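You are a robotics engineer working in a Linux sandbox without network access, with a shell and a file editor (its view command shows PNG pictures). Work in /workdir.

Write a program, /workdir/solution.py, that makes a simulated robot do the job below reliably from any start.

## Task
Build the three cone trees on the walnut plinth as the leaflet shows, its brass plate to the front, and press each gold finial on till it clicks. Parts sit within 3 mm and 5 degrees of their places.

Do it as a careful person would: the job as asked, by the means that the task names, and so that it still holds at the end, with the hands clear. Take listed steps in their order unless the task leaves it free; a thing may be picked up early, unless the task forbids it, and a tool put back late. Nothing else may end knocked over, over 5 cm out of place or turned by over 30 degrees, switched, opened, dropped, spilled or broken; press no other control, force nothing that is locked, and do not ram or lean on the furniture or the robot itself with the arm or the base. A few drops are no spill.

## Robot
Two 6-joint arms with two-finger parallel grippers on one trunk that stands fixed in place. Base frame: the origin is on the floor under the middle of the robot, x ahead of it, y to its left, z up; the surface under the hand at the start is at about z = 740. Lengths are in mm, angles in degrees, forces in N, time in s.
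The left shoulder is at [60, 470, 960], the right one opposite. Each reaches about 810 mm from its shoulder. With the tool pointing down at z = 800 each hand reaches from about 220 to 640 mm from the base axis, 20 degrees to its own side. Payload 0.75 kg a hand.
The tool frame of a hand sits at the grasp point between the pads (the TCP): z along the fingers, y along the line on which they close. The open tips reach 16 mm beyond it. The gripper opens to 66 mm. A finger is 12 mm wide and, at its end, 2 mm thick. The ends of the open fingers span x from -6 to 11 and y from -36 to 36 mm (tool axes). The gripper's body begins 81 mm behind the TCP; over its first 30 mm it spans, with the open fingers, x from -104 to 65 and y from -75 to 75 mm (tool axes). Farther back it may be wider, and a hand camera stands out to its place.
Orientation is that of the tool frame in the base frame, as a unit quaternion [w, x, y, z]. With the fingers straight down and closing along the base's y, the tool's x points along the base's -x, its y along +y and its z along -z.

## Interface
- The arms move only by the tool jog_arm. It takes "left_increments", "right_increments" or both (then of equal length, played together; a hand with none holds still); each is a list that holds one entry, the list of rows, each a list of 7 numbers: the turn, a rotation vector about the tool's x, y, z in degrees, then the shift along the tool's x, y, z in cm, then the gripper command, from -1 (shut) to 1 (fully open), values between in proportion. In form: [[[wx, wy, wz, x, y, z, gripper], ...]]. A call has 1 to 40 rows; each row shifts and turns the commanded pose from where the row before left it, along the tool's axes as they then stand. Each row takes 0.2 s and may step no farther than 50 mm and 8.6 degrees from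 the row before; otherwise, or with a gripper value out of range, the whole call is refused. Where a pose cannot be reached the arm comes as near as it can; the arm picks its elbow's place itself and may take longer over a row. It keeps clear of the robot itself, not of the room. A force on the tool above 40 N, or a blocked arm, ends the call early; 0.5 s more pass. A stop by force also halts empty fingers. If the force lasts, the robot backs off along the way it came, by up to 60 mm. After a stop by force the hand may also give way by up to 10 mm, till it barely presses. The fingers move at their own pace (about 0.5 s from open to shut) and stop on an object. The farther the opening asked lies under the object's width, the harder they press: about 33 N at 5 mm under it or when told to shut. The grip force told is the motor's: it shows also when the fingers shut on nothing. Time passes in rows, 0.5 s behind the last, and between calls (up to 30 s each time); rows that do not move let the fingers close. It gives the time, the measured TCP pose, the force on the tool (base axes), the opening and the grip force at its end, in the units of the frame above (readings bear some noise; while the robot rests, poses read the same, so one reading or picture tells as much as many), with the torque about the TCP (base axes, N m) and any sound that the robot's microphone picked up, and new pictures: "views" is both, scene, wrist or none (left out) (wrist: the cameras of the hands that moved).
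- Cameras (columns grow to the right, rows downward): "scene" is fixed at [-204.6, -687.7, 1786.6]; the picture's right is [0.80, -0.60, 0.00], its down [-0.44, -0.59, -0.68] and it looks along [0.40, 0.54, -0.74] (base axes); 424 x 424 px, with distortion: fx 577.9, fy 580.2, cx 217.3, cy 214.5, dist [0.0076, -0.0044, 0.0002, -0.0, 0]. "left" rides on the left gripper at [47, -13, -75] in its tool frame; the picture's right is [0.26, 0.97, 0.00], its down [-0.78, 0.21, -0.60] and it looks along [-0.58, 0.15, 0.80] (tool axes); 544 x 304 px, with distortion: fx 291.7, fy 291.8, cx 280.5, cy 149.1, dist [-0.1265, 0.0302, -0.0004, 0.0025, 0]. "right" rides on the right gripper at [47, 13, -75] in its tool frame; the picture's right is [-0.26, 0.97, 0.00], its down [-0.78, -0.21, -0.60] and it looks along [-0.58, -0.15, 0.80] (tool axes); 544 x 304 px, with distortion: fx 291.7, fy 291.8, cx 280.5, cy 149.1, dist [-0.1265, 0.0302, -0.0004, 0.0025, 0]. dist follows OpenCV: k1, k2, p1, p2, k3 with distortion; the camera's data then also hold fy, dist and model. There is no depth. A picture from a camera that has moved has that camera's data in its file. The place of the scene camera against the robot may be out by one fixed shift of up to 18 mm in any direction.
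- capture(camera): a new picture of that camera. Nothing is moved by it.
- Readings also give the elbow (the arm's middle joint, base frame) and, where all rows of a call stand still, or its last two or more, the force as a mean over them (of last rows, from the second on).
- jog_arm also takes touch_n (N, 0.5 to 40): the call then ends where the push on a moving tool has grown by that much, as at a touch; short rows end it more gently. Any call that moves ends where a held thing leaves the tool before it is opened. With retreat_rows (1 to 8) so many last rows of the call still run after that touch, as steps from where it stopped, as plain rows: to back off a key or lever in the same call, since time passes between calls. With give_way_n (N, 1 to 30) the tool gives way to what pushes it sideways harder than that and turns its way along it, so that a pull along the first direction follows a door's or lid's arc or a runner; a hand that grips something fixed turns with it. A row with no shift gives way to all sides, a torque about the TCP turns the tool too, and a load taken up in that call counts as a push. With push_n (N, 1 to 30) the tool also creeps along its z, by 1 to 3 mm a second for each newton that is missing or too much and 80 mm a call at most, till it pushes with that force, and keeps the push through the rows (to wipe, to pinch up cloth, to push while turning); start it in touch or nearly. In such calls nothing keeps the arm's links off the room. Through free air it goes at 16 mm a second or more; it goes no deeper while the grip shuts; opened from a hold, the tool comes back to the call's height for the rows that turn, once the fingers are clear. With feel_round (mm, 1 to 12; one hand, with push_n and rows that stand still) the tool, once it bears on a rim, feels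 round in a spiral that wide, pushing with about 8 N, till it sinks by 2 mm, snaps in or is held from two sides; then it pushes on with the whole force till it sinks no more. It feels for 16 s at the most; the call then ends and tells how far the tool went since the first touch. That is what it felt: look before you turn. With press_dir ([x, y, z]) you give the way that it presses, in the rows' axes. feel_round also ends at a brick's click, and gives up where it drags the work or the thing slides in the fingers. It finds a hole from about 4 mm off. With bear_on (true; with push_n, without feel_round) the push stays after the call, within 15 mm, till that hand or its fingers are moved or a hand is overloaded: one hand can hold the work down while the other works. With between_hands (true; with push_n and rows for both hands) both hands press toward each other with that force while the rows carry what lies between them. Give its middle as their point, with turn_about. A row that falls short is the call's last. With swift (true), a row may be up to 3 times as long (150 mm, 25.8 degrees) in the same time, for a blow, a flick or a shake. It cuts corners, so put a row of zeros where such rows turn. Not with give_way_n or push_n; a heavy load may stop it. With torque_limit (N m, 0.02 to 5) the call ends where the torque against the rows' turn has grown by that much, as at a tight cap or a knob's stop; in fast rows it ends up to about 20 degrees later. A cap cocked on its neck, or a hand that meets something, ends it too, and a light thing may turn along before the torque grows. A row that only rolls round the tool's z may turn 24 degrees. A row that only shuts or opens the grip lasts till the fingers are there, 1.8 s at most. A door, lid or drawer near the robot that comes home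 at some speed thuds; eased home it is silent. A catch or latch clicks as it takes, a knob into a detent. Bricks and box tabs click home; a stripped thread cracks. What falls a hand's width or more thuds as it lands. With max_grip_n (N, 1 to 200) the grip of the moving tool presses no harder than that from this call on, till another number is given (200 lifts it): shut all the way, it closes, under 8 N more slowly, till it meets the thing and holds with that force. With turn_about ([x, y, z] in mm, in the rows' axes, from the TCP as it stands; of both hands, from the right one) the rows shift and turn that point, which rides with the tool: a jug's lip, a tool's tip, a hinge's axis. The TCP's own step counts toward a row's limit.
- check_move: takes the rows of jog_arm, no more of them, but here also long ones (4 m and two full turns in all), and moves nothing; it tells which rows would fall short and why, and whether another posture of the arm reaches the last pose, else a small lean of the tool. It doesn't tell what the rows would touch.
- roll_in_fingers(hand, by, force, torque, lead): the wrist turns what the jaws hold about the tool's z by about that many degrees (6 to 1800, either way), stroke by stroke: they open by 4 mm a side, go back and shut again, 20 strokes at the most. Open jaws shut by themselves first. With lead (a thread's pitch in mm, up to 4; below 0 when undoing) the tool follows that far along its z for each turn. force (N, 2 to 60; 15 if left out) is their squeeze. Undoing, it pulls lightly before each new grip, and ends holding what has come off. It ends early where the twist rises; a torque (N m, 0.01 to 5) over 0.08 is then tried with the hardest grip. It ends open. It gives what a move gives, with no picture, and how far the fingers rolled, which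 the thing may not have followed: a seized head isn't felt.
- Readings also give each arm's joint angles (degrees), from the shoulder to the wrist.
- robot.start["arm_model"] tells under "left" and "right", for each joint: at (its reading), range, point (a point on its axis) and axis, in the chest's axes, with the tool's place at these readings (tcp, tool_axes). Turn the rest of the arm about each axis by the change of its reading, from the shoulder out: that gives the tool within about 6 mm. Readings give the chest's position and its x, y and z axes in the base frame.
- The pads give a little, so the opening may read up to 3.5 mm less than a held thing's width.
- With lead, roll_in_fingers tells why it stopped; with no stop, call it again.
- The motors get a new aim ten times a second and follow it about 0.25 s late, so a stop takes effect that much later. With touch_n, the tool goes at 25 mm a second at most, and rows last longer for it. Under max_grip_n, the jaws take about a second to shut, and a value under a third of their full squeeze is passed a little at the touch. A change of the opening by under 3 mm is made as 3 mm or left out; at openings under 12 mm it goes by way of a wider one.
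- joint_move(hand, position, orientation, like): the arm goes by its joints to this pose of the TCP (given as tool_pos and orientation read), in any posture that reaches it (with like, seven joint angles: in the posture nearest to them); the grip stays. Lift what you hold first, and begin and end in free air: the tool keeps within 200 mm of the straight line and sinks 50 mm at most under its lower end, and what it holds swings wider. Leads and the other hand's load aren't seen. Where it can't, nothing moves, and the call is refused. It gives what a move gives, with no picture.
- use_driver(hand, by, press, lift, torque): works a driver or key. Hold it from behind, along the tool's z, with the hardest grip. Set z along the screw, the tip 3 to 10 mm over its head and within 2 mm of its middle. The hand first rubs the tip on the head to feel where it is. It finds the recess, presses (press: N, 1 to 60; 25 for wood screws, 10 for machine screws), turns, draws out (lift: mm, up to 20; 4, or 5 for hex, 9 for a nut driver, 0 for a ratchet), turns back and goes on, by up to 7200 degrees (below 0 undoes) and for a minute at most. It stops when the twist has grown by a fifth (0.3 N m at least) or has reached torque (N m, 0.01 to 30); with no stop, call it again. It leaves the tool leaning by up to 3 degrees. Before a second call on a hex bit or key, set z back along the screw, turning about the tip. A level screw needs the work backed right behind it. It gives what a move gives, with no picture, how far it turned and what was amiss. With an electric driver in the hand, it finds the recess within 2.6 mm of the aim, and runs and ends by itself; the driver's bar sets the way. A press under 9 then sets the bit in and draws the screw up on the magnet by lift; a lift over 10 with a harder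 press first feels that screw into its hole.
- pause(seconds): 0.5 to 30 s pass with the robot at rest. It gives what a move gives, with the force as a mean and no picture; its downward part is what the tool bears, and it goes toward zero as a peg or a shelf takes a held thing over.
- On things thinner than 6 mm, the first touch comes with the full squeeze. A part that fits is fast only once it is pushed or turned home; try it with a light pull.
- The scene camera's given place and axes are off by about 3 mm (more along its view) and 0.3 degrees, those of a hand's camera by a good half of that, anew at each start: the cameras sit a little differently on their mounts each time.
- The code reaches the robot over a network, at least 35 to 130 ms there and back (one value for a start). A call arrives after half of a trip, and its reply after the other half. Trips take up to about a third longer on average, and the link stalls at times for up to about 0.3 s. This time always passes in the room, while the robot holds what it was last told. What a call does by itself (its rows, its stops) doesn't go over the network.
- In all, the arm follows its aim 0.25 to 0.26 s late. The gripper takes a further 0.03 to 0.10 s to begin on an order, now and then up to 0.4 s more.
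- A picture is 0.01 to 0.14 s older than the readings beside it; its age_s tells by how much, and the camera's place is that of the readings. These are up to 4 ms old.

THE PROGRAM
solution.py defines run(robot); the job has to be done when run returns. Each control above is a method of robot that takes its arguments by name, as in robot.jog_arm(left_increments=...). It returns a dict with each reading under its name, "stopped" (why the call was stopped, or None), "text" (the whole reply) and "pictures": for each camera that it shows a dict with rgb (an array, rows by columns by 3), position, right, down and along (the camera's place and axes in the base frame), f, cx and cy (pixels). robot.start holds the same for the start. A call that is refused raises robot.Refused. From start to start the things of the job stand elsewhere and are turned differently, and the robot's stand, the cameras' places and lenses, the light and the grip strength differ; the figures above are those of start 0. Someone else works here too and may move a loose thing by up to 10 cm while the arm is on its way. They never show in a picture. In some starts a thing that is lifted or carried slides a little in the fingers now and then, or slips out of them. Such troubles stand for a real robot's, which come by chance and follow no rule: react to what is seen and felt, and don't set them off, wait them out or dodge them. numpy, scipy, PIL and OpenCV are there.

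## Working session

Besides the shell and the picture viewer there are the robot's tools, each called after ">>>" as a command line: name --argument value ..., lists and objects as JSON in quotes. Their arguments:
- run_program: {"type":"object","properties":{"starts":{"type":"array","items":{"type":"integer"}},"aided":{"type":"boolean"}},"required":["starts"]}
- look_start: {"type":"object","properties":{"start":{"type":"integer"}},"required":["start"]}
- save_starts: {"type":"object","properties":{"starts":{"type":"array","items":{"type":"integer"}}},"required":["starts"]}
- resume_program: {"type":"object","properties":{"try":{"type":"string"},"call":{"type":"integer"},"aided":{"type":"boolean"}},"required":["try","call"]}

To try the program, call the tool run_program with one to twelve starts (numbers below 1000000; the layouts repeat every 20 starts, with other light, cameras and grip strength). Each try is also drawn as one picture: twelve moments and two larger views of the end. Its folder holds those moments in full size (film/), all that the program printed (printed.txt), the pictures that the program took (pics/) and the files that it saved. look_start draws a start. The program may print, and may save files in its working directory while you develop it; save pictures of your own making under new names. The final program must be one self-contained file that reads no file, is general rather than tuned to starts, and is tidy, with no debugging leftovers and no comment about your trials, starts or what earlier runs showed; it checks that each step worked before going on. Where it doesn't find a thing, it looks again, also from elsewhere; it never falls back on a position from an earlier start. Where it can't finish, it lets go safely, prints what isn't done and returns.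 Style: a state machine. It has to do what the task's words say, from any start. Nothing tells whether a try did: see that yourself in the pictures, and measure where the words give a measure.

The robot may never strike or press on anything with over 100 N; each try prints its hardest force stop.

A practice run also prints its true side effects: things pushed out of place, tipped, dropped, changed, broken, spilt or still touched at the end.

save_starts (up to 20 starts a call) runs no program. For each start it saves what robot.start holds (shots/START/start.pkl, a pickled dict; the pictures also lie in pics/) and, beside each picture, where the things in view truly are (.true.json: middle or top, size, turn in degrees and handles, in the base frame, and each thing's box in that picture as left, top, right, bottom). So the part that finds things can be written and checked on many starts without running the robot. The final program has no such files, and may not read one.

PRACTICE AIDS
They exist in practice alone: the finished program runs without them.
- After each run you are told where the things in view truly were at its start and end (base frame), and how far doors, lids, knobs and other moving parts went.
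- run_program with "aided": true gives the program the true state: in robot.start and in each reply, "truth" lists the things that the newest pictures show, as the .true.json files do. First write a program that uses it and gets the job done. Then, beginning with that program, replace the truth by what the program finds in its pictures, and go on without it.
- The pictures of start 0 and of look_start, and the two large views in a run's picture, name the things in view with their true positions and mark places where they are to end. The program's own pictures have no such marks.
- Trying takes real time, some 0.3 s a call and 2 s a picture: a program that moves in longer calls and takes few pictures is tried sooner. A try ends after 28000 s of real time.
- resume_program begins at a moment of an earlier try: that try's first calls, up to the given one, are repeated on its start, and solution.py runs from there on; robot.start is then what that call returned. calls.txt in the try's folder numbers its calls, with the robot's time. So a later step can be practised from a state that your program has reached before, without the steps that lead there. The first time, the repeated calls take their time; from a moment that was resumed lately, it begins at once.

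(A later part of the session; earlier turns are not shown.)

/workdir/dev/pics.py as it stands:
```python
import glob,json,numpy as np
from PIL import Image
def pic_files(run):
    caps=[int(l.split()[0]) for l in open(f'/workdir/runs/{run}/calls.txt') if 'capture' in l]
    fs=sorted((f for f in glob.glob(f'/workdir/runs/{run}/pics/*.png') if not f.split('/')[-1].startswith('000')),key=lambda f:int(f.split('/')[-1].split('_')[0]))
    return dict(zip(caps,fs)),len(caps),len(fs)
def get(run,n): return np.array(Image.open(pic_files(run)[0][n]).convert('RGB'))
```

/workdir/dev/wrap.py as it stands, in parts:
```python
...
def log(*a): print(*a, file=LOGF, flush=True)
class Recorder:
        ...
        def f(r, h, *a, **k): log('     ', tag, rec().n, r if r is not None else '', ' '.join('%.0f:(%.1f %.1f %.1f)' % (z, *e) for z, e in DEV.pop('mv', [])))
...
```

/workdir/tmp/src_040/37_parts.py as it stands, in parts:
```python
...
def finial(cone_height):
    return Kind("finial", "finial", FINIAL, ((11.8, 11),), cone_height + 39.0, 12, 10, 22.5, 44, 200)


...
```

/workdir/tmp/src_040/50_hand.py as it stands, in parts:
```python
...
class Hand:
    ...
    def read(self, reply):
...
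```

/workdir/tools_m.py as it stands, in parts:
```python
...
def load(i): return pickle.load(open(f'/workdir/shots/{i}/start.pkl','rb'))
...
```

```bash
cd /workdir; for s in 100 101; do echo == $s; n=$(grep -n "BEAR" runs/043_start$s/log.txt | head -1 | cut -d: -f1); sed -n "$((n-1)),$((n+17))p" runs/043_start$s/log.txt | cut -c1-220; done; echo == 106; grep BEAR runs/043_start106/log.txt; tail -14 runs/043_start106/log.txt | cut -c1-220; echo == 104;  n=$(grep -n "BEAR" runs/043_start104/log.txt | head -1 | cut -d: -f1); sed -n "$((n-1)),$((n+8))p" runs/043_start104/log.txt | cut -c1-220
```

```text
== 100
   fit press d [-1.6  0.3  0.1] foot [ 352.6 -113.4  894.1] tilt 0.5 sup 0.69 T[436.0, -368.0, 757.0] 90
BEAR [-1.  -0.3  0. ] [ 353.7 -112.6  911.1]
      push 2 z 913.6 [-1.  -0.5  2.5] [-1.2 -2.1  7.1] 66.0
   T spo(355,-116,791 t0 y-145) dis(355,-116,818 t0 y5) rod(354,-116,827 t0 y-124) col(355,-115,843 t0 y72) con(355,-115,851 t0 y94)
PULSE 0 6 False [ 0.9 -1.8]
      !! 307 stopped in row 5 (right hand): the force on the tool passed its limit at 127 N (the readings are from after the stop); the commanded pose is now the measured one ['heard: snap']
   TROUBLE 307 the right arm stopped early: stopped in row 5 (right hand): the force on the tool passed its limit at 127 N (the readings are from after the stop); the commanded pose is now the measured one
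   T spo(347,-104,791 t2 y-124) dis(347,-102,818 t2 y-5) rod(347,-101,828 t3 y-81) col(347,-100,843 t1 y143) con(347,-100,851 t2 y92)
== 101
   fit press d [ 0.  -0.6  0.3] foot [412.3  -6.  914.8] tilt 1.9 sup 0.69 T[483.0, -479.0, 757.0] 90
BEAR [-0.2  1.   0. ] [412.7  -4.8 931.8]
      push 2 z 935.0 [0.9 0.4 3.2] [0.5 0.8 7.7] 66.1
   T spo(404,-6,791 t0 y30) dis(404,-6,818 t0 y-109) rod(404,-6,837 t1 y-64) con(404,-6,861 t0 y111) col(404,-6,863 t0 y-35)
PULSE 0 6 False [0.4 0.3]
      push 6.0 z 934.8 [ 1.2 -0.9  3.1] [-1.1 -1.1  5.7] 66.1
   T spo(404,-6,791 t0 y30) dis(404,-6,818 t0 y-109) rod(404,-6,838 t1 y-64) con(404,-7,861 t0 y111) col(404,-7,863 t0 y-35)
PULSE 1 6 False [1.5 0.6]
      !! 301 stopped in row 5 (right hand): the force on the tool passed its limit at 40 N (the readings are from after the stop); the commanded pose is now the measured one []
   TROUBLE 301 the right arm stopped early: stopped in row 5 (right hand): the force on the tool passed its limit at 40 N (the readings are from after the stop); the commanded pose is now the measured one
   T spo(403,-6,791 t0 y30) dis(403,-6,818 t0 y-108) rod(403,-5,837 t1 y-65) con(403,-5,861 t0 y111) col(403,-5,863 t0 y-34)
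      push 2 z 934.1 [ 0.3 -0.2  2.3] [ 4.7  6.7 11.8] 66.1
   T spo(403,-6,791 t0 y30) dis(403,-6,818 t0 y-108) rod(403,-5,837 t1 y-65) con(404,-5,861 t0 y111) col(404,-5,863 t0 y-34)
PULSE 2 6 False [-0.5  1. ]
      !! 306 None ['heard: snap']
      push 6.0 z 933.3 [ 0.4 -1.7  1.3] [-6.5 -8.9  5.8] 66.1
   T spo(403,-6,791 t0 y30) dis(403,-6,818 t0 y-109) rod(403,-5,838 t1 y-64) con(404,-5,861 t0 y111) col(404,-5,863 t0 y-34)
PULSE 3 17 True [1.9 0.2]
      push 17.0 z 933.1 [ 0.1 -0.1  2. ] [ 4.3  5.6 10.2] 66.1
== 106
BEAR [-0.3  1.   0. ] [412.8  -4.9 951.1]
   T dis(407,-12,818 t0 y151) rod(407,-11,847 t0 y-87) con(406,-11,871 t0 y-20) col(406,-11,883 t0 y7) fin(407,-11,948 t3 y-90)
PULSE 19 8 False [-0.2  3.3]
      push 8.0 z 952.2 [ 1.8 -2.3  1. ] [ -6.7 -10.8   4.3] 65.9
   T dis(407,-11,818 t0 y151) rod(407,-11,848 t0 y-86) con(406,-11,871 t0 y-20) col(406,-11,883 t0 y7) fin(406,-11,948 t7 y-89)
PULSE 20 8 False [1.9 1.4]
      push 8.0 z 952.4 [ 0.9 -1.1  1.7] [-3.3 -4.4  7.4] 65.9
   T dis(406,-11,818 t0 y151) rod(406,-11,847 t0 y-85) con(405,-11,871 t0 y-21) col(405,-11,883 t0 y6) fin(404,-12,948 t7 y-89)
PULSE 21 8 False [-1.2  1.1]
      push 8.0 z 951.9 [-0.4 -1.2  0.4] [-5.6 -6.7  3.6] 65.9
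   T dis(406,-11,818 t0 y151) rod(407,-11,848 t0 y-85) con(405,-11,871 t0 y-21) col(405,-11,883 t0 y6) fin(406,-11,948 t7 y-89)
PULSE 22 8 False [ 0.7 -1. ]
      !! 351 stopped in row 5 (right hand): the force on the tool passed its limit at 151 N (the readings are from after the stop); the commanded pose is now the measured one ['heard: thud']
   TROUBLE 351 the right arm stopped early: stopped in row 5 (right hand): the force on the tool passed its limit at 151 N (the readings are from after the stop); the commanded pose is now the measured one
   T dis(408,-11,818 t0 y154) rod(408,-11,848 t0 y-70) con(408,-12,871 t0 y-61) col(408,-12,883 t0 y-3)
== 104
   fit press d [ 0.3 -0.4 -0.3] foot [400.7  43.1 934.9] tilt 1.4 sup 0.65 T[405.0, 40.0, 949.0] 0
BEAR [ 1.  -0.2  0. ] [400.5  43.  951.9]
      push 2 z 951.5 [ 0.1  0.  -0.4] [ 5.8 -6.7  7.7] 65.6
   T pli(405,40,760 t0 y-90) dis(404,40,818 t1 y58) con(404,41,871 t1 y91) col(403,41,883 t1 y-17) fin(401,42,948 t2 y-93)
PULSE 0 6 False [0.3 3.1]
      !! 314 None ['heard: snap']
      push 6.0 z 950.6 [ 0.6  1.3 -1.3] [-6.   7.3  4.8] 65.6
   T pli(405,40,760 t0 y-90) dis(404,41,818 t1 y58) con(402,42,871 t1 y91) col(402,42,883 t1 y-17) fin(400,43,947 t2 y-95)
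PULSE 1 17 True [ 1.5 -1.6]
      push 17.0 z 950.6 [ 0.3  1.9 -1.2] [-6.5  8.8  3.9] 65.6
```

```bash
cd /workdir; cat > dev/pulses.py <<'E'
import sys,re,glob
for d in sorted(glob.glob(f'/workdir/runs/{sys.argv[1]}*')):
    L=open(d+'/log.txt').read().split('BEAR')
    if len(L)<2: print(d,'none'); continue
    print(d.split('/')[-1], re.findall(r'== (\w+) press finial.*-> (\d).*(lean \d+)',L[0]), end=' ')
    for seg in L[1].split('PULSE')[:int(sys.argv[2])]:
        if ' True' in seg.split('\n')[0]: break
        z=re.search(r'push \S+ z (\S+)',seg); f=re.search(r'fin\((\S+),(\S+),(\S+) t(\d+)',seg); r=re.search(r'rod\(\S+ t(\d+)',seg) or re.search(r'con\(\S+ t(\d+)',seg)
        print((z.group(1)[1:] if z else 'X')+('/%s' % r.group(1) if r else '')+(':%s,t%s'%(f.group(3)[2:],f.group(4)) if f else '')+('*' if 'snap' in seg else ''),end=' ')
    print()
E
python3 dev/pulses.py 043 80; for s in 100 101 102 103 106 109; do grep -B9 "snap" runs/031_start$s/log.txt 2>/dev/null | grep -o "push [0-9.]* z [0-9.]*\|snap" | tr '\n' ' ' | sed 's/push //g; s/\.0 z /:/g'; echo; done
```

```text
043_start100 [('right', '0', 'lean 5')] 13.6/0 X/3* 
043_start101 [('right', '2', 'lean 22')] 35.0/1 34.8/1 34.1/1 33.3/1* 
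043_start102 [('right', '0', 'lean 0')] 11.2/1 11.2/1 10.6/2 11.1/1 10.8/2 10.0/2* 
043_start103 [('left', '2', 'lean 5')] 33.0/2:8,t2 32.8/3:8,t3 32.2/2:7,t2* 
043_start104 [('left', '1', 'lean 3')] 51.5/1:8,t2 50.6/1:7,t2* 
043_start105 [('left', '1', 'lean 6')] 52.8/1:8,t2 52.7/2:8,t3 52.5/2:8,t3 53.1/2:8,t2 53.1/1:8,t2 52.7/2:8,t3 53.1/1:8,t2 53.1/1:8,t2 52.9/2:8,t3 52.7/2:8,t3 52.8/2:8,t3 52.6/2:8,t3 52.6/2:8,t3 52.7/2:8,t3 52.6/3:8,t4 52.4/3:8,t4 52.9/2:8,t4 52.9/2:8,t3 52.9/2:8,t3 52.8/1:8,t3 52.8/1:8,t3 52.7/2:8,t3 52.6/2:8,t3 52.8/1:8,t3 52.8/2:8,t3 52.8/2:8,t3 52.5/2:8,t4 52.7/2:8,t4 52.8/2:8,t4 52.9/1:8,t3 52.9/2:8,t4 52.5/2:8,t4 52.8/2:8,t3 52.8/2:8,t3 52.3/2:8,t4 52.4/2:8,t4 52.6/2:8,t4 52.5/3:8,t4 52.7/3:8,t4 52.5/3:8,t4 52.6/2:8,t5 52.8/1:8,t3 52.6/2:8,t3 52.9/2:8,t3 52.8/2:8,t3 52.6/1:8,t3 52.7/2:8,t3 52.9/1:8,t3 52.9/1:8,t3 52.7/2:8,t3 52.8/1:8,t3 52.6/1:8,t3 52.8/2:8,t3 52.7/2:8,t3 52.8/2:8,t4 52.4/2:8,t4 52.6/1:8,t4 52.6/3:8,t4 52.6/3:8,t5 52.9/1:8,t4 52.9/1:8,t3 52.5/2:8,t4 52.7/1:8,t3 52.4/2:8,t4 52.8/1:8,t4 52.4/1:8,t4 52.8/2:8,t4 52.7/2:8,t4 52.8/1:8,t4 53.0/1:8,t3 52.6/2:8,t4 52.7/2:8,t4 52.6/2:8,t4 52.4/2:8,t4 51.8/1:7,t3* 
043_start106 [('right', '1', 'lean 16')] 53.4/1:9,t1 53.4/0:9,t2 53.1/0:8,t2 53.3/0:9,t2 53.0/1:8,t2 53.0/1:8,t2 53.1/1:8,t2 53.3/1:9,t2 52.9/1:8,t2 53.0/0:8,t2 52.6/0:8,t2 53.3/1:9,t2 53.0/1:8,t2 53.4/1:9,t2 52.9/1:8,t3 53.4/0:9,t3 52.9/1:8,t3 53.2/2:8,t3 53.4/0:9,t3 52.7/0:8,t3 52.2/0:8,t7 52.4/0:8,t7 51.9/0:8,t7 X/0 
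043_start107 [('left', '1', 'lean 1')] 51.9/0:9,t0 50.0/1:7,t0* 
043_start108 [('right', '0', 'lean 0')] 13.0/1:9,t0 12.1/2:8,t0 12.6/0:8,t0 12.2/0:8,t0 12.4/0:8,t0 12.4/0:8,t1 11.9/1:8,t1 12.6/1:8,t1 12.4/0:8,t1 12.0/1:8,t0 11.9/2:8,t1 11.9/2:8,t1 12.5/1:8,t1 12.2/1:8,t1 12.0/2:8,t1 12.5/1:8,t1 12.3/1:8,t1 12.5/1:8,t1 12.6/0:8,t1 12.2/0:8,t0 12.2/1:8,t0 11.2/1:7,t1* 
043_start109 [('left', '1', 'lean 4')] 50.9/1:8,t1 49.8/1:7,t1* 
043_start208 [('right', '1', 'lean 5')] 52.6/1:9,t1 51.2/2:7,t2* 
043_start214 [('left', '2', 'lean 0')] 31.7/0:8,t0 31.3/0:8,t0 31.4/1:8,t1 31.0/1:8,t1 31.2/0:8,t0 31.3/1:8,t0 31.5/1:8,t0 31.4/2:8,t0 31.4/1:8,t1 31.3/1:8,t1 31.2/1:8,t1 31.6/1:8,t1 31.4/2:8,t1 31.4/1:8,t1 31.7/1:8,t1 31.2/2:8,t1 31.7/0:8,t0 31.2/1:8,t1 31.5/1:8,t1 31.3/1:8,t1 31.2/1:8,t1 31.2/2:8,t1 31.5/1:8,t1 31.2/2:8,t1 31.4/1:8,t1 31.4/1:8,t1 31.1/2:8,t1 31.6/1:8,t1 31.1/2:8,t1 31.7/1:8,t1 31.2/1:8,t1 31.3/1:8,t1 31.0/1:8,t1 31.0/2:8,t1 31.8/2:8,t1 31.4/1:8,t1 31.4/1:8,t1 31.4/1:8,t0 31.1/1:8,t0 31.1/1:8,t1 30.3/2:7,t1* 
2:917.2 4:915.6 snap 2:939.0 4:935.3 6:934.8 8:934.5 10:934.2 12:934.5 snap snap 



2:957.8 4:955.7 6:955.4 8:954.8 10:954.8 12:954.8 14:955.1 snap 2:923.6 4:923.6 6:923.6 8:923.7 snap 
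2:916.9 4:914.9 snap 2:956.4 4:953.9 6:953.4 snap 2:938.1 4:934.6 6:933.7 8:933.5 10:933.5 12:933.4 14:933.1 snap 
```

```bash
cd /workdir
python3 - <<'E'
import re,glob
for f in sorted(glob.glob('runs/02[346]_*/log.txt')):
    txt=open(f).read()
    for seg in re.split(r'\n(?=   == )',txt):
        h=seg.split('\n')[0]
        if 'finial' not in h or 'press' in h: continue
        P=re.findall(r'push (\S+) z (\S+) \[.*?\] \[(.*?)\] (\S+)|(snap)|(left the tool)',seg)
        if not P: continue
        Q=[p for p in P if p[0]]
        if not Q: print(f[5:16],'snap w/o push'); continue
        print(f[5:16],re.search(r'lean \d+',h).group(0),len(Q),'F',Q[-1][0],'fz %.0f'%float(Q[-1][2].split()[-1]),'dz %.1f'%(float(Q[-1][1])-float(Q[0][1])),'open',Q[0][3],Q[-1][3],'SNAP' if any(p[4] for p in P) else '', 'LEFT' if any(p[5] for p in P) else '')
E
python3 - <<'E'
exec(open('/workdir/dev/pics.py').read())
for s in range(200,220,2):
    run=f'040_start{s}'; d,_,_=pic_files(run); C=[(int(l.split()[0]),float(l.split()[1]),l.split()[3]) for l in open(f'/workdir/runs/{run}/calls.txt')]
    out=[]
    for n,f in d.items():
        if n<700 or n+8>len(C): continue
        dt=np.diff([c[1] for c in C[n-1:n+7]])
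        if all(c[2]=='jog_arm' for c in C[n:n+7]) and dt[0]>1.6 and max(dt[1:4])<1.0 and dt[5]>1.1:
            J=json.load(open(f[:-3]+'json')); R=np.array([J['right'],J['down'],J['along']]).T
            z=R@[0,-.6,.8]; out.append((n,f.split('_')[-1][0],round(np.degrees(np.arccos(-z[2]))),round(J['position'][2])))
    print(s,out)
E
```

```text
023_start41 lean 10 19 F 30.0 fz 37 dz -15.8 open 21.8 18.7  
023_start44 lean 25 2 F 4.5 fz 11 dz -1.1 open 21.8 21.8 SNAP 
023_start44 lean 10 9 F 15.0 fz 16 dz -7.6 open 21.6 21.1 SNAP 
023_start44 lean 45 16 F 25.5 fz 34 dz -17.9 open 21.1 18.5  
200 [(744, 'r', 2, 1007), (787, 'l', 3, 1028), (830, 'l', 7, 1038)]
202 [(936, 'r', 1, 1004), (977, 'l', 8, 1023), (1018, 'r', 5, 1038)]
204 [(811, 'l', 5, 1040), (851, 'r', 8, 998), (944, 'l', 2, 1018)]
206 [(855, 'l', 5, 1024), (896, 'r', 17, 1022), (935, 'r', 3, 1004)]
208 [(856, 'l', 5, 1016), (898, 'r', 2, 1003), (1519, 'r', 6, 1038)]
210 [(844, 'l', 6, 1038), (858, 'l', 16, 1030), (874, 'l', 16, 1032), (918, 'r', 2, 999), (958, 'l', 6, 1016)]
212 [(1383, 'r', 2, 999), (1600, 'r', 5, 1038), (1644, 'l', 1, 1026)]
214 [(752, 'r', 4, 1041), (838, 'r', 1, 1005), (886, 'l', 4, 1024), (928, 'r', 4, 1042)]
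216 [(756, 'r', 3, 1004), (842, 'l', 2, 1023)]
218 [(831, 'r', 17, 1007), (872, 'r', 4, 1010), (915, 'r', 4, 1050)]
```

```bash
cd /workdir && ls && ls src dev && wc -l src/*
```

```text
__pycache__
build.sh
dev
pics
resume.sh
runs
shots
solution.py
src
start0
tmp
tools_m.py
dev:
an1.py
an2.py
an3.py
an4.py
an5.py
base.py
coneoff.py
e1.py
e10.py
e11.py
e12.py
e13.py
e14.py
e15.py
e2.py
e3.py
e4.py
e5.py
e6.py
e7.py
e9.py
ed.py
expA.py
expB.py
expC.py
expG.py
expP.py
expQ.py
expR.py
expS.py
expT.py
fake.py
fallen.py
final.py
geo.py
lean.py
lib.py
mk.sh
mk_samples.py
mkreplay.py
one.py
opt.py
pecks.py
pics.py
presses.py
pulses.py
rp.py
slides.py
slides2.py
sumlog.py
survey_opt.py
sv.py
t1.py
t10.py
t11.py
t12.py
t13.py
t14.py
t15.py
t16.py
t17.py
t18.py
t19.py
t2.py
t20.py
t21.py
t22.py
t23.py
t24.py
t25.py
t26.py
t27.py
t28.py
t29.py
t3.py
t30.py
t31.py
t32.py
t33.py
t34.py
t35.py
t4.py
t40.py
t41.py
t42.py
t43.py
t44.py
t45.py
t46.py
t47.py
t48.py
t49.py
t5.py
t50.py
t51.py
t52.py
t53.py
t54.py
t55.py
t56.py
t57.py
t58.py
t6.py
t60.py
t61.py
t62.py
t63.py
t64.py
t65.py
t7.py
t70.py
t8.py
t9.py
wrap.py
x4.py

src:
10_geometry.py
20_arm.py
25_gripper.py
30_view.py
35_shape.py
37_parts.py
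40_fit.py
42_holes.py
44_calibrate.py
46_find.py
50_hand.py
55_scene.py
60_plan.py
65_hold.py
70_job.py
    96 src/10_geometry.py
    93 src/20_arm.py
    32 src/25_gripper.py
    92 src/30_view.py
    97 src/35_shape.py
   134 src/37_parts.py
   114 src/40_fit.py
    44 src/42_holes.py
   126 src/44_calibrate.py
   244 src/46_find.py
   172 src/50_hand.py
   270 src/55_scene.py
   119 src/60_plan.py
   108 src/65_hold.py
   526 src/70_job.py
  2267 total
```

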